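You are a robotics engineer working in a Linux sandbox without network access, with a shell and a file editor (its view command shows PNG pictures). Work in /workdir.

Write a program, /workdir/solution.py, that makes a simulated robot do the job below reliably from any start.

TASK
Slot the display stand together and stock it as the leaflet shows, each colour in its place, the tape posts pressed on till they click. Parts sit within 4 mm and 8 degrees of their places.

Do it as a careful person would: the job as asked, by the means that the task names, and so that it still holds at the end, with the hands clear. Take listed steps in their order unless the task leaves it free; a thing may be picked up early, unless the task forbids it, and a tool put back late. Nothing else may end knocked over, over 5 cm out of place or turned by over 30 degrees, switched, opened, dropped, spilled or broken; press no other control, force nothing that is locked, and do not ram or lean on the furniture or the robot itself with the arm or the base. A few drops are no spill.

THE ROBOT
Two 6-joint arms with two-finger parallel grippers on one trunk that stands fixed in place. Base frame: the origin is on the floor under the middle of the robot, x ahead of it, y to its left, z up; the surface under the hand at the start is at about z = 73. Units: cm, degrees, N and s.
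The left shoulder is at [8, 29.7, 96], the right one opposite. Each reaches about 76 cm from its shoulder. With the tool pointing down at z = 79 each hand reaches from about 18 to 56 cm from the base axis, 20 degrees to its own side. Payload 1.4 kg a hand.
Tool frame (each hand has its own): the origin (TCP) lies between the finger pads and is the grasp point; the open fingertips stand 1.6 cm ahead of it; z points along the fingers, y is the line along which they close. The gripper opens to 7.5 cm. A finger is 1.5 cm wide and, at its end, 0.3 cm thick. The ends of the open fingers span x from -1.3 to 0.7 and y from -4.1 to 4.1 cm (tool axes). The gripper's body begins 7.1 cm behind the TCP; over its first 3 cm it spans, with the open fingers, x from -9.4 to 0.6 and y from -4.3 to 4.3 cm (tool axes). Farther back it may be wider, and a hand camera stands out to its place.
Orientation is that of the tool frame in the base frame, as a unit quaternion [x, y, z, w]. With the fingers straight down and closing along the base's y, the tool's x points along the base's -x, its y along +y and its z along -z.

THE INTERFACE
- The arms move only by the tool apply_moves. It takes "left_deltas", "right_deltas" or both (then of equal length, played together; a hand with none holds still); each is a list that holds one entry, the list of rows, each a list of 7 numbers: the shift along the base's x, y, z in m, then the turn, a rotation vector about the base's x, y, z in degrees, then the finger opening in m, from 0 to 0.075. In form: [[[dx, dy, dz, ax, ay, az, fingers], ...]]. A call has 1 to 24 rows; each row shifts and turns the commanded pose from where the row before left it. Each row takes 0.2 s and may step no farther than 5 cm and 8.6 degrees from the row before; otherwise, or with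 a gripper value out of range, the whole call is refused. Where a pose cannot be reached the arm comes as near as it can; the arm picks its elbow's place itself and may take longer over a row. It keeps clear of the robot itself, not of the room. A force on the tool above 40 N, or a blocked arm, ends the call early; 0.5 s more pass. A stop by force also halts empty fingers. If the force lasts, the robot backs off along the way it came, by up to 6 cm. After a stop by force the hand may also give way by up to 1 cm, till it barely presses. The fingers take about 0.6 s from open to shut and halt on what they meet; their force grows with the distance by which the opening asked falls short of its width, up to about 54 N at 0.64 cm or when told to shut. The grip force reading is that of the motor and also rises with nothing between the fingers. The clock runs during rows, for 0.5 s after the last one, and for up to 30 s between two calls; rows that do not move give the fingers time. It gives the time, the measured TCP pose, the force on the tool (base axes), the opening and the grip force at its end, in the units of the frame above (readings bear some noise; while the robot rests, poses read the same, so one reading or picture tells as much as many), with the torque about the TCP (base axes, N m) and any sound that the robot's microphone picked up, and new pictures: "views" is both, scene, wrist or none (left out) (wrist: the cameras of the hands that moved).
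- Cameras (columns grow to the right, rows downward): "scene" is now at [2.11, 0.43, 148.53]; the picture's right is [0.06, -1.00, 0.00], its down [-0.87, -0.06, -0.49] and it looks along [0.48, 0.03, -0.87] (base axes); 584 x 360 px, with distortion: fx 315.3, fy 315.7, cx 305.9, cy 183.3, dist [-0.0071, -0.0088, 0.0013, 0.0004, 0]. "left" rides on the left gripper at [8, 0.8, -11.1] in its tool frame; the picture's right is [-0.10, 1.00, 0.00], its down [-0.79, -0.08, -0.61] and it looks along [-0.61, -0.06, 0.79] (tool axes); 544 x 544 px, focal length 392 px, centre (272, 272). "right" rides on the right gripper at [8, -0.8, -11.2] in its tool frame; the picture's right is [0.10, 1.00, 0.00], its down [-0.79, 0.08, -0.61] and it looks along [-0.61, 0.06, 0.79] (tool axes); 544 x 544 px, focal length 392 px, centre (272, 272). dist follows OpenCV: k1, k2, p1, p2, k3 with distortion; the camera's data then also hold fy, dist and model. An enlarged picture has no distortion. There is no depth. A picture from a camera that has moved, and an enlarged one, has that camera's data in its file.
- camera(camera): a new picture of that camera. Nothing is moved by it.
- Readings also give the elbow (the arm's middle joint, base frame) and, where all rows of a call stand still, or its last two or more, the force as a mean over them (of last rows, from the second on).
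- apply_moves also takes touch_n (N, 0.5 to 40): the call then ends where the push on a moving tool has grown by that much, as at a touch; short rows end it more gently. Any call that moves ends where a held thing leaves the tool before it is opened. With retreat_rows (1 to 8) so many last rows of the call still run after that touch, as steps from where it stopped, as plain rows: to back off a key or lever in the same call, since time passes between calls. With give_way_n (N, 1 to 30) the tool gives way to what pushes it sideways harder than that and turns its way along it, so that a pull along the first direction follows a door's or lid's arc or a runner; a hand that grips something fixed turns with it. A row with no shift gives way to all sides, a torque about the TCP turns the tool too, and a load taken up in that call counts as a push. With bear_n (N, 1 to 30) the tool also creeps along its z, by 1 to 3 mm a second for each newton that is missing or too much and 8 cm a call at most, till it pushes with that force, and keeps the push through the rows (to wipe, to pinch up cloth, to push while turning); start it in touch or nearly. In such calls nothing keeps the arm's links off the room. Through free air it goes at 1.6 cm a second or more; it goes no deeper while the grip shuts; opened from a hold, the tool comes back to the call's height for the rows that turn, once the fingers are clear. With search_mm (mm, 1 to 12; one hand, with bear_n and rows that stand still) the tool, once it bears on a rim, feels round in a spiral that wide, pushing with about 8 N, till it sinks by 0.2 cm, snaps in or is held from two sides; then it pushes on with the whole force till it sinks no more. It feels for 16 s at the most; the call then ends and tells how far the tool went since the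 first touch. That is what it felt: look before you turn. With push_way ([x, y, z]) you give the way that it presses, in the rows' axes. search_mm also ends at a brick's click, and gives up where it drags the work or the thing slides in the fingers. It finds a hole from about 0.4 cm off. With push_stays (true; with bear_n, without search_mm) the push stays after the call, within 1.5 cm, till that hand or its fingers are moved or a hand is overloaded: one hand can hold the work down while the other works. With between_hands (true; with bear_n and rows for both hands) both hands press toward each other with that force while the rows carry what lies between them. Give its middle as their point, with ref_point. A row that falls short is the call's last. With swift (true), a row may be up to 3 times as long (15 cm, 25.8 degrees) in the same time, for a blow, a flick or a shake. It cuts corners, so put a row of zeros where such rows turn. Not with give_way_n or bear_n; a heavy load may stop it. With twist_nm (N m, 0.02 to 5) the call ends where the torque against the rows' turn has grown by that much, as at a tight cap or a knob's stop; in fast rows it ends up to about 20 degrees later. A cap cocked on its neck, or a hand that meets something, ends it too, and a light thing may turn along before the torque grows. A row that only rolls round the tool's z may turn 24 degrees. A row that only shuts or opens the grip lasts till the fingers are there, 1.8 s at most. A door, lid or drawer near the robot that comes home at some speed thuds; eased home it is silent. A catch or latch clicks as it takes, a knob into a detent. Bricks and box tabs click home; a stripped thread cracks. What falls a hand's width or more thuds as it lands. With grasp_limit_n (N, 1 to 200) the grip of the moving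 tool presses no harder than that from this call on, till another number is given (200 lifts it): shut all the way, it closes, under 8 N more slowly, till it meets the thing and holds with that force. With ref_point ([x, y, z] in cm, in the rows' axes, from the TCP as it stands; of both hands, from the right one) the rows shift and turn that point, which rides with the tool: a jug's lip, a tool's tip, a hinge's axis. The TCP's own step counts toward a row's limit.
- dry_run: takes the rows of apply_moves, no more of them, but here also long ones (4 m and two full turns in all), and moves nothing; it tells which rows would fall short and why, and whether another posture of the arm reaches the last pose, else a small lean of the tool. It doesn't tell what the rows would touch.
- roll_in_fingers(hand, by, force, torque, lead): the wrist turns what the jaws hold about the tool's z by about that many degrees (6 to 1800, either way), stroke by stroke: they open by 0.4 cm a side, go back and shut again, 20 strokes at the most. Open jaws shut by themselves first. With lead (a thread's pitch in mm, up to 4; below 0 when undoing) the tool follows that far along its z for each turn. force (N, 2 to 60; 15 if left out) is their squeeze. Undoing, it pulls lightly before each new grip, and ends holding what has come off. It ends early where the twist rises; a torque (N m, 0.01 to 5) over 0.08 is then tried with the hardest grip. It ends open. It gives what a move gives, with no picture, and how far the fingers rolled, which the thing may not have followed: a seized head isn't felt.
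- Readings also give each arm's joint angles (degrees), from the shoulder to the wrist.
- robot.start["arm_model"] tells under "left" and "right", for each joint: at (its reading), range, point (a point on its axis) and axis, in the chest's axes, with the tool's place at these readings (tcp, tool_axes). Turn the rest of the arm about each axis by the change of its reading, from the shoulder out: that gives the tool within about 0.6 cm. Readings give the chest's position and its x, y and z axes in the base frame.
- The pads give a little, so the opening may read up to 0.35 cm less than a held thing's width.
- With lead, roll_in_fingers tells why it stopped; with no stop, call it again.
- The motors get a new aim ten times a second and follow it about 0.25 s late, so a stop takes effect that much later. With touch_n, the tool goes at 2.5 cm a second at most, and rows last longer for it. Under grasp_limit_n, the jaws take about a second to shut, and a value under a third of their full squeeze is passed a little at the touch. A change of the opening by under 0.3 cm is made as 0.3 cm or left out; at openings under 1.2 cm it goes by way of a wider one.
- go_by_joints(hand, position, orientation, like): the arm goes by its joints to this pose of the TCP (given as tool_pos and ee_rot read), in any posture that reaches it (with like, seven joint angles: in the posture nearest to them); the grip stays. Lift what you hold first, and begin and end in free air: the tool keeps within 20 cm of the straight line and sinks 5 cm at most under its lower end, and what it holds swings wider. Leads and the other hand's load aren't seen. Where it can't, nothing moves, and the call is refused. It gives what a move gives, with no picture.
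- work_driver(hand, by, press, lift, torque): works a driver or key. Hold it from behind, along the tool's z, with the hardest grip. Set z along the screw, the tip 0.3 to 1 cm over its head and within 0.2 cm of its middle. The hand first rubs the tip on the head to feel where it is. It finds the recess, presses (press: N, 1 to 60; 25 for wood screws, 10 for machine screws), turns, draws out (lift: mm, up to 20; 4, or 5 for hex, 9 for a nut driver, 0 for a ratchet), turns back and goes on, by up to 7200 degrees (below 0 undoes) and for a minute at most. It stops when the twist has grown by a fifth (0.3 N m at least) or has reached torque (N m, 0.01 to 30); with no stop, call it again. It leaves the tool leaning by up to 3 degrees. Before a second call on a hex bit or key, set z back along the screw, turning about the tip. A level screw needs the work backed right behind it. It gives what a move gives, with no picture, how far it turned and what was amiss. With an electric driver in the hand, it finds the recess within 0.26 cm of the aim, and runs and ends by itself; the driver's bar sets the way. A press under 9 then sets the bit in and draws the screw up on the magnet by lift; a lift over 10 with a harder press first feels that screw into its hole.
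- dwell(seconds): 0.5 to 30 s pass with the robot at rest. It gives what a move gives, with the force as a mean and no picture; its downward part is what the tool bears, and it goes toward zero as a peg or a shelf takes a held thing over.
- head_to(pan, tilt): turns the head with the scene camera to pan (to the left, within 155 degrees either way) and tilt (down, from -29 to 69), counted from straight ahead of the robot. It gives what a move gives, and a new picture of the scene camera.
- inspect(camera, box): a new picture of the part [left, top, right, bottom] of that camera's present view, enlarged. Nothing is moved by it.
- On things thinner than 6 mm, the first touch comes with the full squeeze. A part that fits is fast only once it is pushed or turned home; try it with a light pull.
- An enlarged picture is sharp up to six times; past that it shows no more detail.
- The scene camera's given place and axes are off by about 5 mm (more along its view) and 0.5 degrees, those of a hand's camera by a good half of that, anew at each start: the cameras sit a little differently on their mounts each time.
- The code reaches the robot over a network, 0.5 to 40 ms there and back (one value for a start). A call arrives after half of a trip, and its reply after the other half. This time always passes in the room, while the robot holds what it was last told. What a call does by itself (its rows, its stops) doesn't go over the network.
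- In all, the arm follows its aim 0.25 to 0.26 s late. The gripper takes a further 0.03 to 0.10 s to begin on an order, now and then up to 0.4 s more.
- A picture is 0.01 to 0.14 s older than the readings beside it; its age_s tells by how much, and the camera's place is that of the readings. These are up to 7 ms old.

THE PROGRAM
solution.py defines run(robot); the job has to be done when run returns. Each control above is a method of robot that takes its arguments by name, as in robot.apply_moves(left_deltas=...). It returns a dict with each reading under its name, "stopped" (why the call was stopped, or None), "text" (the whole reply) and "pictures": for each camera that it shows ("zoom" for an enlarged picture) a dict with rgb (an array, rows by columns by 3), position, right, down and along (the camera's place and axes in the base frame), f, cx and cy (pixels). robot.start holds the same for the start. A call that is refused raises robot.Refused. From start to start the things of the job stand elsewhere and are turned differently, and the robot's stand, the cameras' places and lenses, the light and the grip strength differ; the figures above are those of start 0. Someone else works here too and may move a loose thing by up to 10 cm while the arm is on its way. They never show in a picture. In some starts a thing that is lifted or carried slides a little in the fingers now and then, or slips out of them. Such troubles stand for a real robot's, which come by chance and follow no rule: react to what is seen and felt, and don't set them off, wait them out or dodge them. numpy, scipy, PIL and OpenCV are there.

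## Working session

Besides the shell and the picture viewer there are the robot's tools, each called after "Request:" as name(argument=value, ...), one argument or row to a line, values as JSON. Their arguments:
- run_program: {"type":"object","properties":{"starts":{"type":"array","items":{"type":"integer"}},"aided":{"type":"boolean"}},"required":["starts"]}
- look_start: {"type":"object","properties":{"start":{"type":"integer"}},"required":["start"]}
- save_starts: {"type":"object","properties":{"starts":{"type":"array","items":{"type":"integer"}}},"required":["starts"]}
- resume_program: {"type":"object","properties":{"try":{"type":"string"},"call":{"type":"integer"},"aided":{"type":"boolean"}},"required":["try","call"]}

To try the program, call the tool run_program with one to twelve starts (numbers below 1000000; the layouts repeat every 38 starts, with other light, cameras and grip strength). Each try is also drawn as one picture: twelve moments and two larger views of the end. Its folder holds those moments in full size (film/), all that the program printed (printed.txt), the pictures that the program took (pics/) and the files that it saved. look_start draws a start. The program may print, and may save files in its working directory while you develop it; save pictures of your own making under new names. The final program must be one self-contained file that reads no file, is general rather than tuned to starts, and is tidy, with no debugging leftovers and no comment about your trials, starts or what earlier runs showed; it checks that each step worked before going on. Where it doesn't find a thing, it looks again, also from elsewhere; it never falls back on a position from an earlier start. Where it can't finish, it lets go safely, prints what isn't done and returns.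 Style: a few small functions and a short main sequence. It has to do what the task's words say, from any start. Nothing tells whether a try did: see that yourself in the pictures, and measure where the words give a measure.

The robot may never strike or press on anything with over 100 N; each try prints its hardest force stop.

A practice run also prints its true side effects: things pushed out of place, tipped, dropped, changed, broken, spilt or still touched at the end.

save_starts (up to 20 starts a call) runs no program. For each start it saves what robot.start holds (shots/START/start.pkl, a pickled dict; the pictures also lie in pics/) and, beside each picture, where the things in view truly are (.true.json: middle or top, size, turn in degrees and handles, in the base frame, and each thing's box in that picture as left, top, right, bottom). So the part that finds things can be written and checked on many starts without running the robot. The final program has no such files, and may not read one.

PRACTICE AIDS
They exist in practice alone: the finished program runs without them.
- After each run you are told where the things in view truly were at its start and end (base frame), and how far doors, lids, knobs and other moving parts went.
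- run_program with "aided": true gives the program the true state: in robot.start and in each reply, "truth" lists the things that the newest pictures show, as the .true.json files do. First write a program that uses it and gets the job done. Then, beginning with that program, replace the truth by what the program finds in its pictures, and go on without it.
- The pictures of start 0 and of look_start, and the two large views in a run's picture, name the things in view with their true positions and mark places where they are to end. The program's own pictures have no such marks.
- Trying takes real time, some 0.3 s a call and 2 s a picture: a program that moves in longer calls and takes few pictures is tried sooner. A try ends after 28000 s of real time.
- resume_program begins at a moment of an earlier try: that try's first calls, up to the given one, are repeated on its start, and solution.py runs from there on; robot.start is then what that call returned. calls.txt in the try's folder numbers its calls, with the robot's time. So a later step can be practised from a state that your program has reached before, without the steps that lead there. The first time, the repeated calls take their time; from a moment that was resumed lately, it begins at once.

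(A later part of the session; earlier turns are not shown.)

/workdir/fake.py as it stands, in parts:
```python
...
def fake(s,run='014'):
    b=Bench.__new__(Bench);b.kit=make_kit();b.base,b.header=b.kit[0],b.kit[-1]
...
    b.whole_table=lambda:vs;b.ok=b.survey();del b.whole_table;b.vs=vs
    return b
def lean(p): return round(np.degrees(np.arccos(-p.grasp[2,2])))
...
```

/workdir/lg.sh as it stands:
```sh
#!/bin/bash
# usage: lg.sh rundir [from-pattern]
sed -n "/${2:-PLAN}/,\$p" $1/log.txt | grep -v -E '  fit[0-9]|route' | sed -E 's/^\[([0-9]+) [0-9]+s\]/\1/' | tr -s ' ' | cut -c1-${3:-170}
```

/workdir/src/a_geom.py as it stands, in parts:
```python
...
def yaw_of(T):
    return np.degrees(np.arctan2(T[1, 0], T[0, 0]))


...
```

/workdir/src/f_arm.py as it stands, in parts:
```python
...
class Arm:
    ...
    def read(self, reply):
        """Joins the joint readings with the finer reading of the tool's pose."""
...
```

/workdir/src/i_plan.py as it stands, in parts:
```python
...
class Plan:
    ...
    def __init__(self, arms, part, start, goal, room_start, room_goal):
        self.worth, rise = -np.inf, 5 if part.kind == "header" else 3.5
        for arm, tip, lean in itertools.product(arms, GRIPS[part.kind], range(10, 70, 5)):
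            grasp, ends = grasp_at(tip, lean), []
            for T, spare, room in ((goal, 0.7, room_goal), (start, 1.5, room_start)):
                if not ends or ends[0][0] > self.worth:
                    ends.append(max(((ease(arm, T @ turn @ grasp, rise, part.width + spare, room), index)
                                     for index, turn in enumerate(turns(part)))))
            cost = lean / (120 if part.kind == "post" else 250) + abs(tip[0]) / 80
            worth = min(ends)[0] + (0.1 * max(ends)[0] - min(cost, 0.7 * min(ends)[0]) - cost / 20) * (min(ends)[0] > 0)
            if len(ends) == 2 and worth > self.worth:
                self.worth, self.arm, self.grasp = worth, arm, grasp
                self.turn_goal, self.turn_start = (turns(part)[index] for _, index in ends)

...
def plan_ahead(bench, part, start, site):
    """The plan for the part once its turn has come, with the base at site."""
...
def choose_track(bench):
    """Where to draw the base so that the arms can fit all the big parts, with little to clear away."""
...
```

```bash
cd /workdir; python3 st.py 039; for s in 3 21 32; do echo == $s; tail -n 42 runs/039_start$s/log.txt | cut -c1-230; done
```

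```text
start14 1369 calls 1227s: 
   37 ! set_aside the middle post isn't where it was
   49 look 7s middle post [5.9 0.3 0. ]
   aside8 draw@209 aside8 draw@235 aside8 draw@258 aside8 draw@279 risi lesi@345:3/7 
   430 look 3s base [-0.5 0.5 0.5] OFF right side [-0. -0. -0. -3.1 -0.4 -0. ]
   whsh pish yesh@525:1/5 lepo mipo ripo tero@751:1/11 piro 
   850 ! mount missed the pink roll
   862 look 6s pink roll [ 4.2 -1. 0. ]
   piro@862:1/7 puro reja goja@1019:2/8 grja blja orst blst test he@1314:1/5
start21 235 calls 244s: 
   87 look 7s blue jar [ -3. 0.2 -10. ]
   aside2 draw@87 risi lesi 
   179 ! mount can't see the left side over the stand
   lesi 
   193 ! mount can't see the left side over the stand
   lesi 
   207 ! mount can't see the left side over the stand
   lesi 
   221 ! mount can't see the left side over the stand
   lesi 
   235 ! mount can't see the left side over the stand
  
start3 403 calls 374s: aside5 draw@148 aside5 draw@175 risi lesi 
   285 look 4s OFF left side [ 0. -0. 0. -2.9 0. 0. ]
   whsh 
   305 ! mount can't see the white shelf over the stand
   316 look 10s OFF left side [ 0. -0. 0. -2.9 -0. 0. ]
   whsh 
   325 ! mount can't see the white shelf over the stand
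   336 look 10s OFF left side [ 0. -0. 0. -2.9 0. 0. ]
   whsh 
   345 ! mount can't see the white shelf over the stand
   356 look 11s OFF left side [ 0. -0. 0. -2.9 0. -0. ]
   whsh 
   383 ! mount can't see the white shelf over the stand
   whsh 
   403 ! mount can't see the white shelf over the stand
  
start32 589 calls 553s: aside7 draw@196 risi@219:4/16 
   355 ! mount can't see the right side over the stand
   risi@365:6/0 
   528 ! mount can't see the right side over the stand
   risi 
   550 ! mount can't see the right side over the stand
   risi 
   572 ! mount can't see the right side over the stand
   risi 
   589 ! mount can't see the right side over the stand
  
== 3
[345 322s]   fit62 gauge 0.3s m=0.75 m0=0.94 n=931 [ 0.09  0.16 -0.34  1.18 -1.63 -0.17] [-0.01 -0.   -0.11  0.55  0.38  0.04] [ 0.    0.    0.07 -2.56  0.19  0.  ] [ 0.31 -0.08 -0.1   0.35 -0.17 -0.11] [-0.08 -0.01  0.01  0.03 -0
[345 322s] ! fit_in Trouble can't see the white shelf over the stand
[345 322s] ! mount Trouble can't see the white shelf over the stand
[345 322s] > back_off
[345 322s]   route left [[13.0, 12.0, 101.0], [13.0, 55.0, 102.0], [13.0, 55.0, 98.0]] short 0.8 0.1s
[349 326s]   route right [[23.0, -3.0, 91.0], [14.0, -54.0, 98.0]] short -0.1 0.1s
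[356 331s]   fit63 refit_stand 0.4s m=0.91 m0=0.97 n=1687 [-0. -0.  0.  0.  0.  0.] [ 0.03 -0.02 -0.   -0.08 -0.22  0.08] [ 0.01  0.02  0.01 -2.88  0.03 -0.  ]
[356 332s] look 11s OFF left side [ 0.  -0.   0.  -2.9  0.  -0. ]
[356 332s] > mount white shelf
[356 332s] > fit_in right
[356 332s]   route right [[23.0, -3.0, 92.0], [31.0, 10.0, 83.0]] short -0.1 0.1s
[359 337s]   route left [[13.0, 54.0, 102.0], [18.0, 11.0, 104.0], [18.0, 11.0, 91.0]] short 0.9 0.2s
[365 342s]   fit64 gauge 0.3s m=0.79 m0=0.96 n=896 [ 0.16  0.21 -0.16  0.7  -1.07 -0.45] [ 0.01 -0.    0.01 -0.16  0.23  0.02] [-0.02  0.01  0.04 -2.88  0.35 -0.01] [ 0.25 -0.02 -0.08 -0.13  0.02  0.2 ] [-0.08 -0.    0.    0.05  0
[365 342s] < gauge 2 #64 m0.79 [[-0.43, -0.62, 2.44], [-0.52, -0.79, 2.66]] rot [0.78 0.76 0.33] right side[ 0.  -0.2  0.2] left side[ 0.  -2.9  0.4]
[368 344s] < aim 2 [[0.0, 0.25, 1.43], [0.02, 0.07, 1.82]]
[370 345s]   fit65 gauge 0.3s m=0.79 m0=0.97 n=888 [ 0.18  0.13 -0.2   0.57 -1.13 -0.4 ] [-0.   -0.   -0.01 -0.1   0.24  0.04] [-0.02  0.    0.05 -2.85  0.4   0.02] [ 0.21 -0.13 -0.14 -0.21  0.01  0.1 ] [ 0.   -0.01  0.01 -0.02  0
[370 345s] < gauge 2 #65 m0.79 [[-0.05, 0.14, 1.41], [-0.01, -0.03, 1.73]] rot [ 1.13 -0.2  -0.1 ] right side[-0.  -0.1  0.2] left side[ 0.  -2.8  0.4]
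[373 348s] < aim 3 [[-0.01, 0.16, 1.43], [-0.03, -0.01, 1.76]]
[376 349s]   fit66 gauge 0.3s m=0.80 m0=0.98 n=875 [ 0.16  0.18 -0.2   0.7  -1.06 -0.34] [-0.01 -0.01  0.01  0.01  0.06  0.04] [-0.01  0.01  0.05 -3.02  0.29  0.02] [ 0.19 -0.15 -0.07 -0.2   0.19  0.09] [-0.    0.01 -0.   -0.32 -0
[376 349s] < gauge 2 #66 m0.80 [[-0.18, -0.04, 1.03], [-0.23, -0.23, 1.04]] rot [0.21 0.72 0.12] right side[0.  0.  0.1] left side[ 0.1 -3.   0.3]
[377 350s] < bear_down 1 F=0.0 [[-0.2, -0.05, 0.97], [-0.22, -0.25, 0.98]]
[379 351s]   fit67 gauge 0.3s m=0.80 m0=0.98 n=878 [ 0.15  0.19 -0.21  0.73 -1.07 -0.32] [-0.   -0.    0.    0.15  0.22  0.03] [-0.01  0.01  0.05 -2.96  0.27  0.01] [ 0.18 -0.14 -0.01 -0.16  0.23  0.17] [-0.    0.    0.   -0.02 -0
[379 351s] < gauge 2 #67 m0.80 [[-0.2, -0.04, 1.02], [-0.23, -0.23, 1.04]] rot [0.2  0.71 0.1 ] right side[0.  0.1 0.2] left side[ 0.1 -3.   0.3]
[381 354s] < bear_down 2 F=1.4 [[-0.15, 0.01, 0.99], [-0.17, -0.19, 1.05]]
[383 355s]   fit68 gauge 0.3s m=0.78 m0=0.97 n=877 [ 0.15  0.23 -0.25  0.8  -1.07 -0.26] [-0.   -0.    0.   -0.37  0.38  0.04] [-0.02  0.01  0.05 -3.1   0.28  0.01] [ 0.18 -0.12 -0.   -0.14  0.18  0.13] [ 0.    0.    0.   -0.18  0
[383 355s]   fit69 gauge 0.3s m=0.78 m0=0.97 n=883 [ 0.18  0.19 -0.22  0.89 -1.   -0.26] [-0.   -0.   -0.01 -0.22  0.57  0.03] [-0.02  0.01  0.07 -3.01  0.37  0.02] [ 0.19 -0.13  0.01 -0.05  0.29  0.14] [ 0.    0.    0.01 -0.18 -0
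[383 355s] ! fit_in Trouble can't see the white shelf over the stand
[383 355s] ! mount Trouble can't see the white shelf over the stand
[383 355s] > back_off
[384 357s]   route left [[14.0, 17.0, 99.0], [13.0, 55.0, 98.0]] short 1.5 0.2s
[387 360s]   route right [[24.0, -3.0, 93.0], [14.0, -54.0, 98.0]] short -0.1 0.1s
[394 365s]   fit70 refit_stand 0.4s m=0.89 m0=0.98 n=1660 [ 0.   -0.    0.    0.    0.   -0.01] [ 0.03 -0.    0.   -0.08 -0.22 -0.02] [-0.    0.   -0.01  0.07 -0.23  0.  ]
[394 366s] look 9s
[394 366s] > mount white shelf
[394 366s] > fit_in right
[394 366s]   route right [[23.0, -3.0, 92.0], [31.0, 10.0, 83.0]] short -0.1 0.1s
[397 370s]   route left [[13.0, 54.0, 102.0], [18.0, 11.0, 104.0], [18.0, 11.0, 91.0]] short 1.2 0.2s
[403 374s]   fit71 gauge 0.3s m=0.76 m0=0.93 n=870 [ 0.13  0.25 -0.17  0.52 -1.19 -0.34] [ 0.04  0.01  0.01 -0.1   0.22 -0.04] [-0.02 -0.02  0.02 -0.23  0.14 -0.01] [ 0.33  0.01 -0.08 -0.2   0.02 -0.03] [-0.    0.    0.   -0.2  -0
[403 374s]   fit72 gauge 0.3s m=0.76 m0=0.93 n=873 [ 0.06  0.26 -0.25  0.5  -1.43 -0.35] [ 0.03  0.01  0.01 -0.08  0.05 -0.04] [-0.02 -0.02  0.02 -0.24 -0.08 -0.01] [ 0.3   0.01 -0.1  -0.21 -0.14 -0.02] [-0.    0.    0.   -0.2  -0
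[403 374s] ! fit_in Trouble can't see the white shelf over the stand
[403 374s] ! mount Trouble can't see the white shelf over the stand
[403 374s] > back_off
== 21
[193 191s] ! fit_in Trouble can't see the left side over the stand
[193 191s] ! mount Trouble can't see the left side over the stand
[193 191s] > back_off
[193 191s]   route left [[37.0, 17.0, 87.0], [14.0, 55.0, 98.0]] short -0.1 0.1s
[195 195s]   route right [[15.0, -53.0, 98.0]] short -0.1 0.0s
[201 199s]   fit38 refit_stand 0.4s m=0.81 m0=0.97 n=1836 [ 0. -0.  0.  0.  0. -0.] [ 0.   -0.01  0.   -0.09 -0.09 -0.05]
[201 202s] look 10s
[201 202s] > mount left side
[201 202s] > fit_in left
[201 202s]   route left [[37.0, 17.0, 86.0], [43.0, 14.0, 83.0]] short 0.1 0.2s
[203 206s]   route right [[36.0, 1.0, 88.0]] short -0.1 0.0s
[207 209s]   fit39 gauge 0.2s m=0.54 m0=0.17 n=382 [ 0.21 -0.05  0.27 -0.01  0.08  0.06] [0. 0. 0. 0. 0. 0.] [ 0.23 -0.06 -0.01 -0.07  0.8  -0.2 ] [ 0.04 -0.01 -0.01 -1.38  0.53 -1.63]
[207 210s]   fit40 gauge 0.2s m=0.57 m0=0.26 n=392 [ 0.23 -0.07  0.28 -0.02  0.12  0.12] [0. 0. 0. 0. 0. 0.] [ 0.04 -0.12  0.24 -0.04  0.9  -0.2 ] [ 0.42 -0.12  0.02  1.96  2.24 -1.75]
[207 210s] ! fit_in Trouble can't see the left side over the stand
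[207 210s] ! mount Trouble can't see the left side over the stand
[207 210s] > back_off
[207 210s]   route left [[37.0, 17.0, 87.0], [14.0, 55.0, 98.0]] short -0.1 0.1s
[209 213s]   route right [[15.0, -53.0, 98.0]] short -0.1 0.0s
[215 217s]   fit41 refit_stand 0.3s m=0.81 m0=0.98 n=1836 [0. 0. 0. 0. 0. 0.] [ 0.   -0.01  0.   -0.07 -0.1  -0.04]
[215 219s] look 9s
[215 219s] > mount left side
[215 219s] > fit_in left
[215 219s]   route left [[37.0, 17.0, 86.0], [43.0, 14.0, 83.0]] short 0.1 0.2s
[217 223s]   route right [[36.0, 1.0, 88.0]] short -0.1 0.0s
[221 227s]   fit42 gauge 0.1s m=0.54 m0=0.19 n=384 [ 0.23 -0.13  0.27  0.12  0.13  0.12] [0. 0. 0. 0. 0. 0.] [ 0.21 -0.02 -0.1  -0.07  0.56 -0.28] [ 0.36  0.14 -0.21 -1.08 -1.39 -0.32]
[221 227s]   fit43 gauge 0.2s m=0.59 m0=0.29 n=393 [ 0.23 -0.07  0.26  0.05  0.09  0.12] [0. 0. 0. 0. 0. 0.] [ 0.07 -0.09  0.32 -0.15  1.42 -0.24] [ 0.38 -0.2  -0.15  1.09  1.76 -2.43]
[221 227s] ! fit_in Trouble can't see the left side over the stand
[221 227s] ! mount Trouble can't see the left side over the stand
[221 227s] > back_off
[221 227s]   route left [[37.0, 17.0, 86.0], [14.0, 55.0, 98.0]] short -0.1 0.1s
[223 230s]   route right [[15.0, -53.0, 98.0]] short -0.1 0.0s
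[229 235s]   fit44 refit_stand 0.3s m=0.81 m0=0.97 n=1836 [-0. -0.  0.  0.  0. -0.] [ 0.   -0.01  0.   -0.09 -0.09 -0.05]
[229 236s] look 9s
[229 236s] > mount left side
[229 236s] > fit_in left
[229 236s]   route left [[29.0, 20.0, 92.0], [43.0, 14.0, 83.0]] short -0.1 0.2s
[231 240s]   route right [[36.0, 1.0, 88.0]] short -0.1 0.0s
[235 244s]   fit45 gauge 0.1s m=0.57 m0=0.22 n=408 [ 0.21 -0.11  0.28  0.1   0.23  0.06] [0. 0. 0. 0. 0. 0.] [ 0.15  0.01  0.03  0.03  0.34 -0.08] [ 0.05 -0.08 -0.19  0.97 -3.08  0.05]
[235 244s]   fit46 gauge 0.2s m=0.57 m0=0.27 n=394 [ 0.22 -0.09  0.27  0.1   0.21  0.11] [0. 0. 0. 0. 0. 0.] [ 0.6   0.12 -0.27 -0.08  0.97 -0.03] [-0.15  0.38  0.25  0.3  -1.92 -1.47]
[235 244s] ! fit_in Trouble can't see the left side over the stand
[235 244s] ! mount Trouble can't see the left side over the stand
[235 244s] > back_off
== 32
[538 483s] look 12s
[538 483s] > mount right side
[538 483s] > fit_in left
[538 483s]   route left [[34.0, -6.0, 99.0], [43.0, -17.0, 84.0]] short -0.1 0.2s
[541 490s]   route right [[37.0, -30.0, 87.0]] short -0.1 0.0s
[545 495s]   fit91 gauge 0.1s m=0.73 m0=0.53 n=304 [ 0.06  0.1   0.22  0.2  -0.34 -0.41] [ 0.17 -0.07 -0.24 -1.42  0.56 -0.07] [-0.1   0.01  0.01  0.29  0.12  0.01]
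[545 495s] < gauge 2 #91 m0.73 [[0.53, 0.77, 5.88], [-1.12, -1.5, 5.13]] rot [ 2.34  1.98 -8.82] 
[548 498s] < aim 2 [[0.42, 0.97, 3.43], [-1.21, -1.22, 2.51]]
[550 499s]   fit92 gauge 0.1s m=0.70 m0=0.43 n=366 [ 0.03  0.11  0.19  0.32 -0.37 -0.27] [ 0.08 -0.03 -0.41  0.89 -0.29 -0.47] [-0.05  0.03 -0.09 -0.36 -0.66 -0.12]
[550 499s]   fit93 gauge 0.1s m=0.70 m0=0.44 n=371 [ 0.02  0.12  0.19  0.32 -0.41 -0.29] [ 0.1  -0.03 -0.41  0.95 -0.23 -0.57] [-0.09  0.03 -0.09 -0.3  -1.   -0.22]
[550 499s] ! fit_in Trouble can't see the right side over the stand
[550 499s] ! mount Trouble can't see the right side over the stand
[550 499s] > back_off
[551 501s]   route left [[34.0, -6.0, 95.0], [15.0, 54.0, 98.0]] short -0.1 0.1s
[554 507s]   route right [[16.0, -54.0, 98.0]] short -0.1 0.0s
[560 511s]   fit94 refit_stand 0.1s m=0.99 m0=0.99 n=917 [0. 0. 0. 0. 0. 0.]
[560 513s] look 12s
[560 513s] > mount right side
[560 513s] > fit_in left
[560 513s]   route left [[34.0, -6.0, 99.0], [43.0, -17.0, 84.0]] short -0.1 0.2s
[563 519s]   route right [[37.0, -30.0, 87.0]] short -0.1 0.0s
[567 523s]   fit95 gauge 0.1s m=0.79 m0=0.58 n=306 [ 0.05  0.07  0.22  0.26 -0.25 -0.4 ] [ 0.29 -0.17 -0.33  0.16 -0.69 -0.46] [-0.15  0.04  0.01 -0.07 -0.04 -0.09]
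[567 523s] < gauge 2 #95 m0.79 [[0.56, 1.12, 4.69], [-1.11, -1.21, 3.94]] rot [ 4.94  1.41 -9.17] 
[570 526s] < aim 2 [[0.25, 1.24, 3.58], [-1.38, -0.93, 2.65]]
[572 528s]   fit96 gauge 0.1s m=0.70 m0=0.45 n=359 [ 0.04  0.14  0.21  0.18 -0.21 -0.18] [ 0.21 -0.05 -0.41  0.8  -0.26 -0.58] [ 0.02  0.01 -0.1  -0.19 -1.02  0.03]
[572 528s]   fit97 gauge 0.1s m=0.69 m0=0.44 n=363 [ 0.04  0.14  0.21  0.17 -0.2  -0.18] [ 0.23 -0.05 -0.41  0.79 -0.26 -0.58] [ 0.01  0.02 -0.1  -0.18 -1.01  0.05]
[572 528s] ! fit_in Trouble can't see the right side over the stand
[572 528s] ! mount Trouble can't see the right side over the stand
[572 528s] > back_off
[573 529s]   route left [[34.0, -5.0, 96.0], [15.0, 54.0, 98.0]] short -0.1 0.1s
[576 534s]   route right [[16.0, -54.0, 98.0]] short -0.1 0.0s
[582 539s]   fit98 refit_stand 0.1s m=0.99 m0=0.99 n=917 [-0.  0.  0.  0.  0.  0.]
[582 541s] look 12s
[582 541s] > mount right side
[582 541s] > fit_in left
[582 541s]   route left [[34.0, -6.0, 99.0], [44.0, -17.0, 84.0]] short -0.1 0.2s
[585 548s]   route right [[40.0, -28.0, 89.0]] short -0.1 0.0s
[589 553s]   fit99 gauge 0.1s m=0.67 m0=0.42 n=345 [-0.13  0.16  0.32 -0.23 -0.4  -0.62] [ 0.18 -0.22 -0.28  0.36 -0.72  0.08] [ 0.15 -0.01 -0.09  0.   -0.78  0.24]
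[589 553s]   fit100 gauge 0.1s m=0.66 m0=0.40 n=344 [-0.18  0.21  0.36 -0.44 -0.48 -0.73] [ 0.11 -0.21 -0.27  0.39 -0.73  0.12] [ 0.19 -0.04 -0.09 -0.04 -1.01  0.08]
[589 553s] ! fit_in Trouble can't see the right side over the stand
[589 553s] ! mount Trouble can't see the right side over the stand
[589 553s] > back_off
```

View /workdir/runs/039_start3/fit/072.jpg

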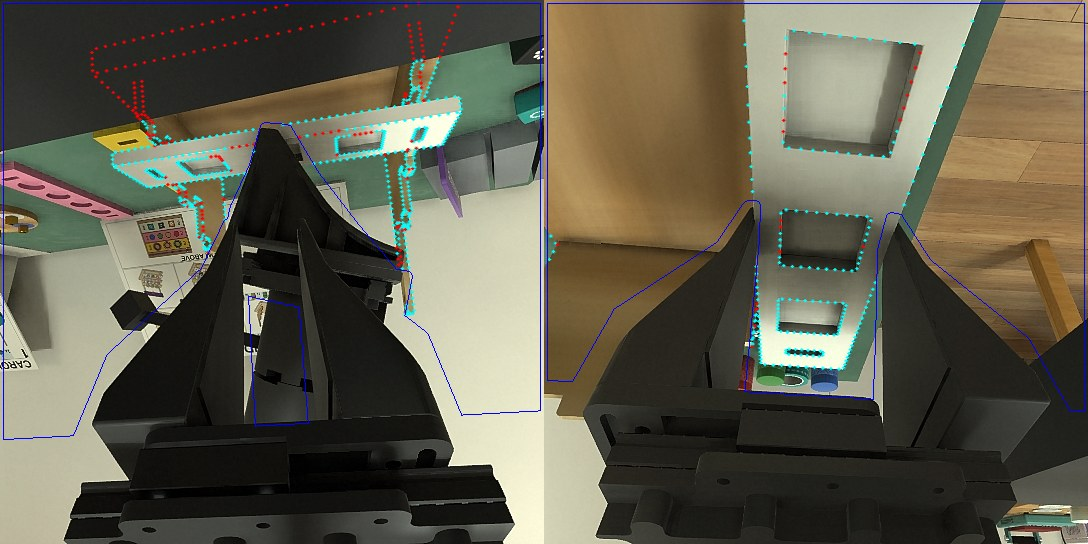

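View /workdir/runs/039_start21/fit/046.jpg

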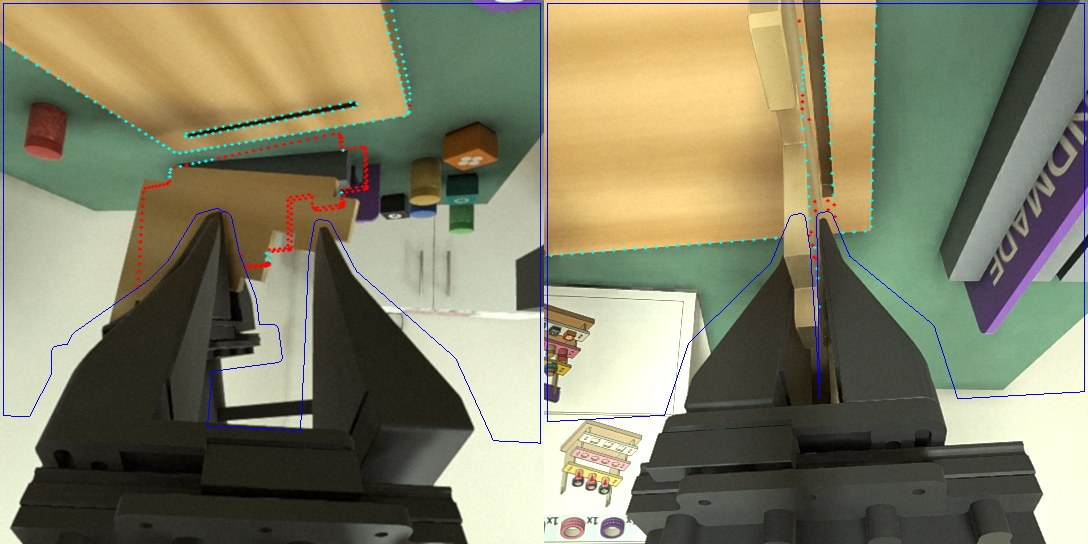

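View /workdir/runs/039_start32/fit/095.jpg

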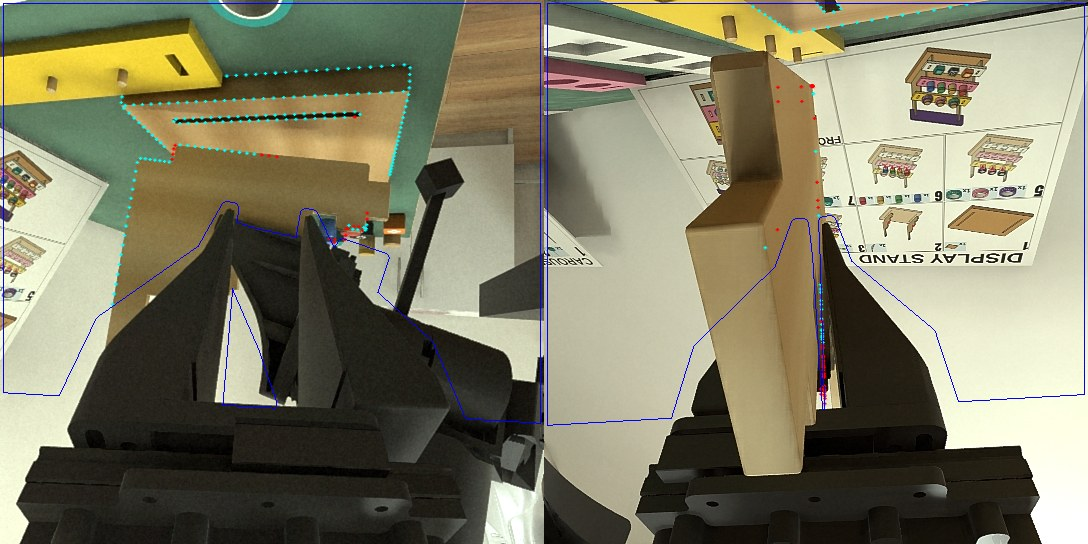

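```bash
cd /workdir; ./lg.sh runs/039_start32 'mount right side' 200 | head -90; ./lg.sh runs/039_start21 'mount left side' 200 | head -12; grep -n 'fit' runs/039_start21/log.txt | sed -n 28,38p | cut -c1-260
```

```text
219 > mount right side
219 > pick right side
232 < pick left worth 0.88 lean 60 width 0.54
232 > fit_in left
238 < gauge 2 #45 m0.86 [[-0.14, 0.21, 2.85], [-0.18, -0.14, 3.56]] rot [ 0.6 -3.01 -1.49] 
241 < aim 2 [[0.06, -0.15, 1.64], [0.04, -0.18, 2.25]]
243 < gauge 2 #46 m0.87 [[-0.22, -0.18, 1.6], [-0.25, -0.38, 2.28]] rot [-0.11 -2.83 -0.86] 
247 < aim 4 [[0.1, -0.1, 1.58], [0.08, -0.08, 2.15]]
250 < gauge 2 #47 m0.84 [[-0.05, -0.02, 1.1], [-0.05, 0.1, 1.53]] rot [ 0.33 -1.82 0.49] 
251 < bear_down 1 F=0.0 [[0.18, -0.17, 0.5], [0.15, -0.21, 1.32]]
253 < gauge 2 #48 m0.84 [[0.02, 0.02, 1.04], [0.01, -0.13, 1.21]] rot [ 0.13 -0.73 -0.63] 
254 < bear_down 1 F=0.0 [[0.33, -0.15, 0.63], [0.3, -0.19, 1.51]]
256 < gauge 2 #49 m0.86 [[0.05, -0.06, 1.08], [0.05, -0.13, 1.24]] rot [-0.1 -0.69 -0.33] 
258 < bear_down 2 F=1.4 [[0.49, -0.16, 0.61], [0.46, -0.16, 1.52]]
260 < gauge 2 #50 m0.86 [[0.2, -0.13, 1.02], [0.2, -0.04, 1.26]] rot [-1.15 -0.96 0.35] 
262 < bear_down 2 F=2.0 [[0.56, -0.17, 0.65], [0.53, -0.06, 1.58]]
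264 < gauge 2 #51 m0.78 [[0.24, -0.19, 1.07], [0.24, -0.1, 1.42]] rot [-1.73 -1.42 0.38] 
266 < bear_down 2 F=2.6 [[0.81, -0.26, 0.55], [0.78, -0.0, 1.6]]
268 < gauge 2 #52 m0.74 [[0.39, -0.6, 1.29], [0.41, 0.04, 1.27]] rot [-3.92 0.2 2.7 ] 
271 < aim 2 [[0.13, -0.06, 1.7], [0.11, -0.07, 2.21]]
273 < gauge 2 #53 m0.78 [[-0.25, -0.25, 1.69], [-0.27, -0.48, 2.1]] rot [-0.28 -1.73 -0.97] 
280 < aim 7 [[0.08, -0.22, 1.73], [0.06, -0.26, 2.36]]
283 < gauge 2 #54 m0.86 [[-0.04, 0.1, 1.18], [-0.06, -0.07, 1.71]] rot [ 0.24 -2.24 -0.71] 
284 < bear_down 1 F=0.0 [[-0.05, 0.05, 0.44], [-0.06, -0.03, 0.19]]
286 < gauge 2 #55 m0.90 [[0.0, 0.16, 0.34], [0.0, 0.11, 0.18]] rot [ 1.5 0.57 -0.21] 
287 < bear_down 1 F=0.0 [[-0.09, 0.07, 0.22], [-0.1, 0.02, 0.09]]
289 < gauge 2 #56 m0.85 [[-0.01, -0.45, 0.21], [0.0, -0.06, 0.22]] rot [ 0.8 -0.05 1.63] 
291 < bear_down 2 F=1.4 [[0.13, -0.46, 0.29], [0.14, -0.3, 0.43]]
293 < gauge 2 #57 m0.85 [[0.07, 0.06, 0.36], [0.07, 0.05, 0.31]] rot [ 0.48 0.22 -0.06] 
295 < bear_down 2 F=2.0 [[0.03, -0.01, 0.38], [0.03, -0.03, 0.39]]
297 < gauge 2 #58 m0.85 [[0.08, 0.07, 0.39], [0.08, 0.08, 0.39]] rot [ 1.54 -0.07 0.03] 
299 < bear_down 2 F=2.6 [[0.04, 0.02, 0.42], [0.04, 0.01, 0.45]]
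301 < gauge 2 #59 m0.86 [[0.08, 0.11, 0.4], [0.08, 0.08, 0.44]] rot [ 2.57 -0.3 -0.11] 
304 < aim 2 [[-0.0, -0.19, 1.69], [-0.02, -0.14, 2.32]]
306 < gauge 2 #60 m0.81 [[-0.17, -0.53, 1.78], [-0.17, -0.34, 2.23]] rot [-0.69 -1.89 0.8 ] 
307 < aim 1 [[0.07, -0.18, 1.72], [0.06, -0.16, 2.3]]
310 < gauge 2 #61 m0.88 [[0.04, 0.17, 1.07], [0.0, -0.04, 1.77]] rot [ 1.04 -3.01 -0.83] 
311 < bear_down 1 F=0.0 [[0.01, 0.09, 0.69], [-0.02, -0.09, 1.45]]
313 < gauge 2 #62 m0.85 [[0.07, 0.09, 0.75], [0.04, -0.03, 1.49]] rot [ 0.7 -3.16 -0.48] 
314 < bear_down 1 F=0.0 [[0.06, 0.05, 0.77], [0.03, -0.1, 1.57]]
316 < gauge 2 #63 m0.85 [[0.07, 0.08, 0.81], [0.04, -0.06, 1.58]] rot [ 1.76 -3.36 -0.53] 
318 < bear_down 2 F=1.4 [[0.07, 0.04, 0.85], [0.03, -0.11, 1.67]]
320 < gauge 2 #64 m0.83 [[0.1, 0.11, 0.82], [0.06, -0.05, 1.65]] rot [ 3.43 -3.72 -0.59] 
322 < bear_down 2 F=2.0 [[0.11, 0.09, 0.85], [0.08, -0.04, 1.71]]
324 < gauge 2 #65 m0.86 [[0.12, 0.07, 0.84], [0.08, -0.06, 1.67]] rot [ 4.5 -3.76 -0.38] 
326 < bear_down 2 F=2.6 [[0.21, 0.03, 0.89], [0.17, -0.06, 1.77]]
328 < gauge 2 #66 m0.83 [[0.16, -0.19, 0.86], [0.1, -0.1, 1.78]] rot [ 6.15 -4.22 0.65] 
331 < aim 2 [[0.06, -0.22, 1.73], [0.01, -0.29, 2.33]]
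333 < gauge 2 #67 m0.78 [[0.22, -0.13, 1.64], [0.05, -0.38, 2.23]] rot [ 0.74 -2.66 -0.81] 
344 < aim 11 [[0.09, -0.3, 1.81], [-0.08, -0.61, 2.3]]
347 < gauge 2 #68 m0.83 [[0.32, -0.11, 1.15], [-0.26, -0.41, 1.31]] rot [ 1.56 -1.16 -0.41] 
348 < bear_down 1 F=0.0 [[0.32, -0.24, 1.12], [-0.27, -0.75, 1.17]]
350 < gauge 2 #69 m0.63 [[1.36, 0.21, 0.11], [-0.75, -0.86, -0.49]] rot [ 1.33 0.53 -1.4 ] 
353 < aim 2 [[0.73, 2.2, 3.81], [-2.15, -1.11, 1.8]]
355 ! fit_in Trouble can't see the right side over the stand
355 ! mount Trouble can't see the right side over the stand
355 > back_off
365 look 11s base [ 0. -0.3 -1.6]
365 > mount right side
365 > fit_in left
372 < gauge 2 #74 m0.81 [[-0.24, -0.2, 5.39], [-1.73, -1.83, 4.52]] rot [ 4.8 2.13 -5.9 ] 
375 < aim 2 [[0.35, 0.86, 3.24], [-1.25, -1.24, 2.49]]
377 < gauge 2 #76 m0.65 [[0.76, 1.69, 2.74], [-0.84, -0.39, 1.91]] rot [ 4.73 1.85 -7.98] 
393 < aim 16 [[0.6, 1.04, 3.25], [-1.01, -1.1, 2.44]]
398 < gauge 2 #77 m0.74 [[0.52, 1.29, 1.37], [-1.11, -0.96, 0.83]] rot [ 5.74 0.26 -8.8 ] 
401 < aim 2 [[0.52, 1.0, 3.44], [-1.08, -1.05, 2.57]]
403 < gauge 2 #78 m0.83 [[0.37, 1.17, 3.59], [-1.34, -1.31, 2.69]] rot [ 6.43 1.77 -10.01] 
419 < aim 16 [[0.44, 1.01, 3.42], [-1.19, -1.15, 2.5]]
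424 < gauge 2 #80 m0.80 [[0.39, 0.82, 1.87], [-1.23, -1.38, 1.26]] rot [ 5.8 0.58 -8.54] 
427 < aim 2 [[0.32, 1.37, 3.34], [-1.31, -0.78, 2.36]]
429 < gauge 2 #81 m0.86 [[0.26, 1.45, 3.38], [-1.39, -0.71, 2.18]] rot [ 6.41 3.28 -8.57] 
445 < aim 16 [[0.29, 1.21, 3.19], [-1.34, -0.95, 2.23]]
450 < gauge 2 #82 m0.85 [[0.63, 0.76, 1.89], [-0.92, -1.2, 1.23]] rot [ 4.11 1.16 -7.36] 
453 < aim 2 [[0.12, 1.18, 3.12], [-1.52, -0.99, 2.11]]
455 < gauge 2 #83 m0.85 [[0.01, 1.22, 2.98], [-1.64, -0.98, 1.88]] rot [ 6.67 2.73 -8.73] 
471 < aim 16 [[0.29, 0.9, 3.37], [-1.34, -1.27, 2.41]]
476 < gauge 2 #84 m0.84 [[0.47, 0.76, 1.97], [-1.1, -1.25, 1.22]] rot [ 4.18 1.62 -7.6 ] 
479 < aim 2 [[0.22, 1.29, 3.19], [-1.4, -0.81, 2.22]]
481 < gauge 2 #85 m0.86 [[0.09, 1.37, 3.07], [-1.56, -0.8, 1.99]] rot [ 6.52 2.71 -8.57] 
497 < aim 16 [[0.17, 1.18, 3.51], [-1.46, -0.99, 2.57]]
502 < gauge 2 #86 m0.84 [[0.34, 1.2, 2.04], [-1.23, -0.75, 1.15]] rot [ 5.72 1.99 -7.44] 
505 < aim 2 [[0.46, 1.0, 3.57], [-1.15, -1.14, 2.73]]
507 < gauge 2 #87 m0.82 [[0.28, 1.02, 3.45], [-1.37, -1.27, 2.62]] rot [ 5.89 1.59 -9.05] 
523 < aim 16 [[0.37, 1.21, 3.49], [-1.25, -0.92, 2.62]]
528 ! fit_in Trouble can't see the right side over the stand
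528 ! mount Trouble can't see the right side over the stand
528 > back_off
538 look 12s
538 > mount right side
538 > fit_in left
163 > mount left side
163 > pick left side
173 < pick left worth 1.10 lean 10 width 0.54
173 > fit_in left
179 ! fit_in Trouble can't see the left side over the stand
179 ! mount Trouble can't see the left side over the stand
179 > back_off
187 look 11s
187 > mount left side
187 > fit_in left
193 ! fit_in Trouble can't see the left side over the stand
193 ! mount Trouble can't see the left side over the stand
74:[145 142s]   fit27 gauge 0.1s m=0.89 m0=0.81 n=418 [ 0.22  0.34  0.46  0.22 -0.22 -0.11] [-0.19 -0.05 -0.27  0.4   0.26 -0.53] [-0.01 -0.01  0.   -0.2   0.04 -0.11]
77:[148 143s]   fit28 gauge 0.1s m=0.87 m0=0.78 n=379 [ 0.18  0.33  0.46  0.22 -0.29 -0.13] [-0.18 -0.06 -0.25  0.47  0.34 -0.44] [ 0.03  0.01  0.02  0.2  -0.38  0.04]
80:[151 145s]   fit29 gauge 0.1s m=0.85 m0=0.72 n=377 [ 0.17  0.35  0.46  0.2  -0.25 -0.11] [-0.21 -0.02 -0.27  0.38  0.34 -0.33] [-0.01 -0.01 -0.02 -0.12  0.22 -0.01]
84:[163 156s]   fit30 refit_stand 0.3s m=0.81 m0=0.97 n=1836 [0.   0.   0.   0.   0.   0.01] [ 0.   -0.01  0.   -0.08 -0.1  -0.04]
89:[165 159s]   fit31 sight 0.1s m=0.89 m0=0.75 n=353 [ 0.03  0.06 -0.02  0.12 -0.03 -0.24]
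90:[165 159s]   fit32 look_at 0.0s m=0.84 m0=0.84 n=142 [-0.01  0.    0.03  0.    0.   -0.08]
92:[173 164s] > fit_in left
95:[179 172s]   fit33 gauge 0.1s m=0.55 m0=0.18 n=400 [ 0.18 -0.05  0.28 -0.01  0.14  0.13] [0. 0. 0. 0. 0. 0.] [-0.02 -0.12 -0.04  0.02  0.27 -0.21] [ 0.13 -0.12 -0.07  0.73 -1.17 -0.68]
96:[179 172s]   fit34 gauge 0.1s m=0.65 m0=0.43 n=402 [ 0.04  0.2   0.29 -0.42 -0.1  -0.29] [0. 0. 0. 0. 0. 0.] [-0.08 -0.31  0.51  0.5   1.86  0.39] [ 1.31  0.18 -0.39  2.66  5.28  0.31]
97:[179 172s] ! fit_in Trouble can't see the left side over the stand
102:[187 181s]   fit35 refit_stand 0.3s m=0.81 m0=0.97 n=1836 [-0.  0.  0.  0.  0.  0.] [ 0.   -0.01  0.   -0.07 -0.1  -0.05]
```

```bash
cd /workdir; ./lg.sh runs/039_start14 'choose_track' 200 | grep -E 'choose_track|draw_base|look|pinch|STOP' | head -40; ./lg.sh runs/039_start3 'choose_track' 200 | grep -E 'choose_track|draw_base|look|pinch|STOP' | head -22; cat t28.py fake.py
```

```text
35 > choose_track
35 < choose_track [59.66 -3.54]->[49.5 -2. ] 5
49 look 7s middle post [5.9 0.3 0. ]
72 look 5s
95 look 4s orange stamp [0.3 0. 0.3]
119 look 5s left post [0.2 0.2 0. ]
139 look 4s
162 look 4s
184 look 4s
209 look 5s purple roll [0.2 0.2 0. ]
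209 > draw_base
209 > pinch_base
235 look 4s base [ 0.4 -0.4 -0.9]
235 > choose_track
235 < choose_track [51.15 -2.97]->[49.5 -2. ] 5
235 > draw_base
235 > pinch_base
258 look 5s base [ 0.3 -0.5 -0.5]
258 > choose_track
258 < choose_track [50.46 -2.79]->[49.5 -2. ] 5
258 > draw_base
258 > pinch_base
279 look 4s base [ 0.3 -0.5 -0.4]
279 > choose_track
279 < choose_track [50.34 -2.86]->[49.5 -2. ] 5
279 > draw_base
279 > pinch_base
301 look 4s base [ 0.2 -0.3 -0.4]
345 look 5s
430 look 3s base [-0.5 0.5 0.5] OFF right side [-0. -0. -0. -3.1 -0.4 -0. ]
476 look 4s
525 look 4s
587 look 4s
636 look 4s
702 look 4s
751 look 4s
838 look 5s
862 look 6s pink roll [ 4.2 -1. 0. ]
931 look 3s
980 look 3s
37 > choose_track
37 < choose_track [51.75 9.18]->[37.5 10. ] -5
61 look 5s
85 look 3s
107 look 5s
128 look 4s
148 look 3s
148 > draw_base
148 > pinch_base
175 look 5s base [ 0.3 -0.5 -0.6]
175 > choose_track
175 < choose_track [39.64 9.05]->[37.5 10. ] -0
175 > draw_base
175 > pinch_base
199 look 4s base [ 0.3 -0.4 -0.5]
241 look 4s
285 look 4s OFF left side [ 0. -0. 0. -2.9 0. 0. ]
316 look 10s OFF left side [ 0. -0. 0. -2.9 -0. 0. ]
336 look 10s OFF left side [ 0. -0. 0. -2.9 0. 0. ]
356 look 11s OFF left side [ 0. -0. 0. -2.9 0. -0. ]
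394 look 9s
exec(open('fake.py').read())
ims=[]
for s in map(int,sys.argv[2:]):
    b=fake(s);t=time.time()
    ps=sorted(b.parts('post'),key=lambda p:-p.T[1,3]);Ts=[p.T for p in ps]
    for p,T in zip(b.parts('post'),Ts): p.T=T
    tr=choose_track(b);S=tr[-1];L=lane(b,tr);pb=plan_ahead(b,b.base,tr[0],S)
    print(s,'base',b.base.T[:2,3],'->',S[:2,3],round(yaw_of(S)),'len',len(tr),f'{time.time()-t:.0f}s drag {pb.worth:.2f}{pb.arm.name[0]}{lean(pb)} y{pb.grasp[1,3]:.0f}')
    o=[];mv=[]
    while p:=next_to_clear(b,S,L):
        try:
            pl,spot=plan_aside(b,p,S,L);o.append(f'{p.name[:2]}{p.kind[:2]} {pl.worth:.2f}');mv.append((p.T[:3,3],spot[:3,3]));p.T=spot;p.cleared=True
        except Trouble as e: o.append(f'{p.name} FAIL');break
    print('  ','; '.join(o),f'{time.time()-t:.0f}s')
    print('  ',' '.join(f'{p.name[:2]}{p.kind[:2]}:{pl.worth:.2f}{pl.arm.name[0]}{lean(pl)}' for p in b.kit[1:] for pl in [plan_ahead(b,p,p.T,S)]).replace(':0.',':.'))
    ims.append(topmap(b,S,mv)[100:])
Image.fromarray(np.vstack(ims)).save(f'pics/{sys.argv[1]}.png')
exec(open('dev.py').read())
class FakeArm:
    def __init__(s,side): s.side=side;s.held=None;s.name='left' if side>0 else 'right'
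def fake(s,run='014'):
    b=Bench.__new__(Bench);b.kit=make_kit();b.base,b.header=b.kit[0],b.kit[-1]
    b.rack=Part("rack", block_shape((105, 120, 112), 9, 7.5, 0, 3), 180);b.arms=[FakeArm(1),FakeArm(-1)]
    pic=load(f'runs/{run}_start{s}/pics/003_scene.png');b.gain=mat_gain(from_above([View(pic)],TABLE));b.eye=View(pic,b.gain)
    vs=[View(load(f),b.gain) for f in sorted(glob.glob(f'runs/{run}_start{s}/pics/*zoom.png'))[:6 if run!='014' else 99]]
    b.whole_table=lambda:vs;b.ok=b.survey();del b.whole_table;b.vs=vs
    return b
def lean(p): return round(np.degrees(np.arccos(-p.grasp[2,2])))
def topmap(b,S=None,moves=(),z=TABLE):
    im=from_above(b.vs,z).clip(0,255).astype(np.uint8)[::-1,::-1];im=cv2.resize(im,None,fx=1.35,fy=1.35)
    px=lambda p:tuple(int(v) for v in ((np.array(GRID.shape[:2])-1-(np.array(p)[:2]-GRID[0,0])/CELL)*1.35)[::-1])
    im[cv2.resize(b.clutter[0][0][::-1,::-1],im.shape[1::-1])<.1]//=2
    for p in b.placed():
        if p.kind in SMALL: cv2.circle(im,px(p.T[:3,3]),int(p.high[0]*5.4),(255,255,255),1)
        else: cv2.polylines(im,[np.array([px(q) for q in apply(p.T,corners(p.low,p.high)[[0,2,6,4]])])],True,(255,255,255),1)
    if S is not None: cv2.polylines(im,[np.array([px(q) for q in apply(S,corners(b.base.low,b.base.high)[[0,2,6,4]])])],True,(255,0,0),1)
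    for a,c in moves: cv2.arrowedLine(im,px(a),px(c),(255,255,0),1,tipLength=.1)
    for x in range(20,90,10): cv2.putText(im,str(x),px((x,52)),0,.35,(255,255,255))
    for y in range(-60,51,10): cv2.putText(im,str(y),px((13,y)),0,.35,(255,255,255))
    return im
```

```bash
cd /workdir; cp -r src bak/src_039; cat > t30.py <<'EOF'
exec(open('fake.py').read())
import sys
LIM=int(sys.argv[1])
src=open('src/i_plan.py').read().replace('range(10, 70, 5)):','range(10, LIM+5 if part.kind=="side" else 70, 5)):')
exec(src)
for s in map(int,sys.argv[2:]):
    b=fake(s);t=time.time()
    tr=choose_track(b);S=tr[-1]
    print(s,'base',b.base.T[:2,3].round(0),'->',S[:2,3],round(yaw_of(S)),f'{time.time()-t:.0f}s',' '.join(f'{p.name[:2]}{p.kind[:2]}:{pl.worth:.2f}{pl.arm.name[0]}{lean(pl)}' for p in b.kit[1:6]+[b.header] for pl in [plan_ahead(b,p,p.T,S)]).replace(':0.',':.'),flush=True)
EOF
(python3 t30.py 65 3 5 8 14 21 27 29 30 32 37 > o1.txt 2>&1 &) ; python3 t30.py 45 3 5 8 14 21 27 29 30 32 37 > o2.txt 2>&1; sleep 20; cat o1.txt; echo; cat o2.txt
```

```text
3 base [53.  9.] -> [37.5 10. ] -5 5s risi:.96l40 lesi:.59l35 whsh:1.11r20 pish:1.08r20 yesh:1.01r35 hehe:.49l60
5 base [ 62. -10.] -> [46.5 -6. ] 5 5s risi:.57l65 lesi:.97l40 whsh:.91r25 pish:1.04r30 yesh:.86r45 hehe:.66l65
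8 base [46. 11.] -> [36. 10.] 0 5s risi:1.05l25 lesi:1.04l20 whsh:1.13r10 pish:1.08r20 yesh:.56r30 hehe:.87l55
14 base [61. -4.] -> [48. -4.] 5 5s risi:.82l65 lesi:.90l55 whsh:1.05r30 pish:1.05r25 yesh:.40r45 hehe:.39l65
21 base [44.  3.] -> [42.  4.] 10 7s risi:.97l35 lesi:1.11l10 whsh:1.13r10 pish:1.08r20 yesh:.49l40 hehe:.51l40
27 base [45.  9.] -> [42. 10.] 0 4s risi:1.05l25 lesi:1.05l20 whsh:1.09r20 pish:1.03r30 yesh:1.02l35 hehe:.39l55
29 base [66.  5.] -> [46.5  6. ] 0 6s risi:.86l65 lesi:.54l55 whsh:1.01r35 pish:1.01r40 yesh:.36r45 hehe:.14l65
30 base [ 52. -10.] -> [ 36. -10.] 0 6s risi:.83l65 lesi:1.03l25 whsh:1.03r10 pish:1.13r10 yesh:1.10r15 hehe:.66l50
32 base [56. -6.] -> [40.5 -6. ] 0 6s risi:.90l55 lesi:1.01l30 whsh:1.11r15 pish:1.10r15 yesh:1.06r25 hehe:.51l55
37 base [62.  5.] -> [45.  4.] 0 6s risi:.94l45 lesi:.94l45 whsh:1.05r30 pish:1.04r30 yesh:.91r45 hehe:.50l65

3 base [53.  9.] -> [37.5 10. ] -5 5s risi:.96l40 lesi:.59l35 whsh:1.11r20 pish:1.08r20 yesh:1.01r35 hehe:.49l60
5 base [ 62. -10.] -> [43.5 -6. ] 0 9s risi:.16l45 lesi:.97l40 whsh:.91r25 pish:1.04r30 yesh:1.03r30 hehe:.69l65
8 base [46. 11.] -> [36. 10.] 0 5s risi:1.05l25 lesi:1.04l20 whsh:1.13r10 pish:1.08r20 yesh:.56r30 hehe:.87l55
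14 base [61. -4.] -> [46.5  0. ] 0 11s risi:.10l45 lesi:.16l45 whsh:1.05r30 pish:1.06r25 yesh:.90r45 hehe:.16l65
21 base [44.  3.] -> [42.  4.] 10 7s risi:.97l35 lesi:1.11l10 whsh:1.13r10 pish:1.08r20 yesh:.49l40 hehe:.51l40
27 base [45.  9.] -> [42. 10.] 0 5s risi:1.05l25 lesi:1.05l20 whsh:1.09r20 pish:1.03r30 yesh:1.02l35 hehe:.39l55
29 base [66.  5.] -> [48.  6.] 0 6s risi:-1.23l45 lesi:-1.09l45 whsh:1.01r35 pish:.99r40 yesh:.31r50 hehe:-0.48l65
30 base [ 52. -10.] -> [ 36. -10.] -5 9s risi:.33l45 lesi:1.03l25 whsh:1.03r10 pish:1.13r10 yesh:1.09r10 hehe:.91l60
32 base [56. -6.] -> [40.5 -6. ] 0 8s risi:.51l45 lesi:1.01l30 whsh:1.11r15 pish:1.10r15 yesh:1.06r25 hehe:.51l55
37 base [62.  5.] -> [45.  4.] 0 4s risi:.94l45 lesi:.94l45 whsh:1.05r30 pish:1.04r30 yesh:.91r45 hehe:.50l65
```

```bash
cd /workdir; python3 - <<'EOF'
from PIL import Image
import numpy as np
ims=[np.array(Image.open(f'runs/039_start32/fit/{n:03d}.jpg'))[:330] for n in (49,58,62)]
Image.fromarray(np.vstack(ims)).save('pics/a.png')
EOF
```

```text
(no output)
```

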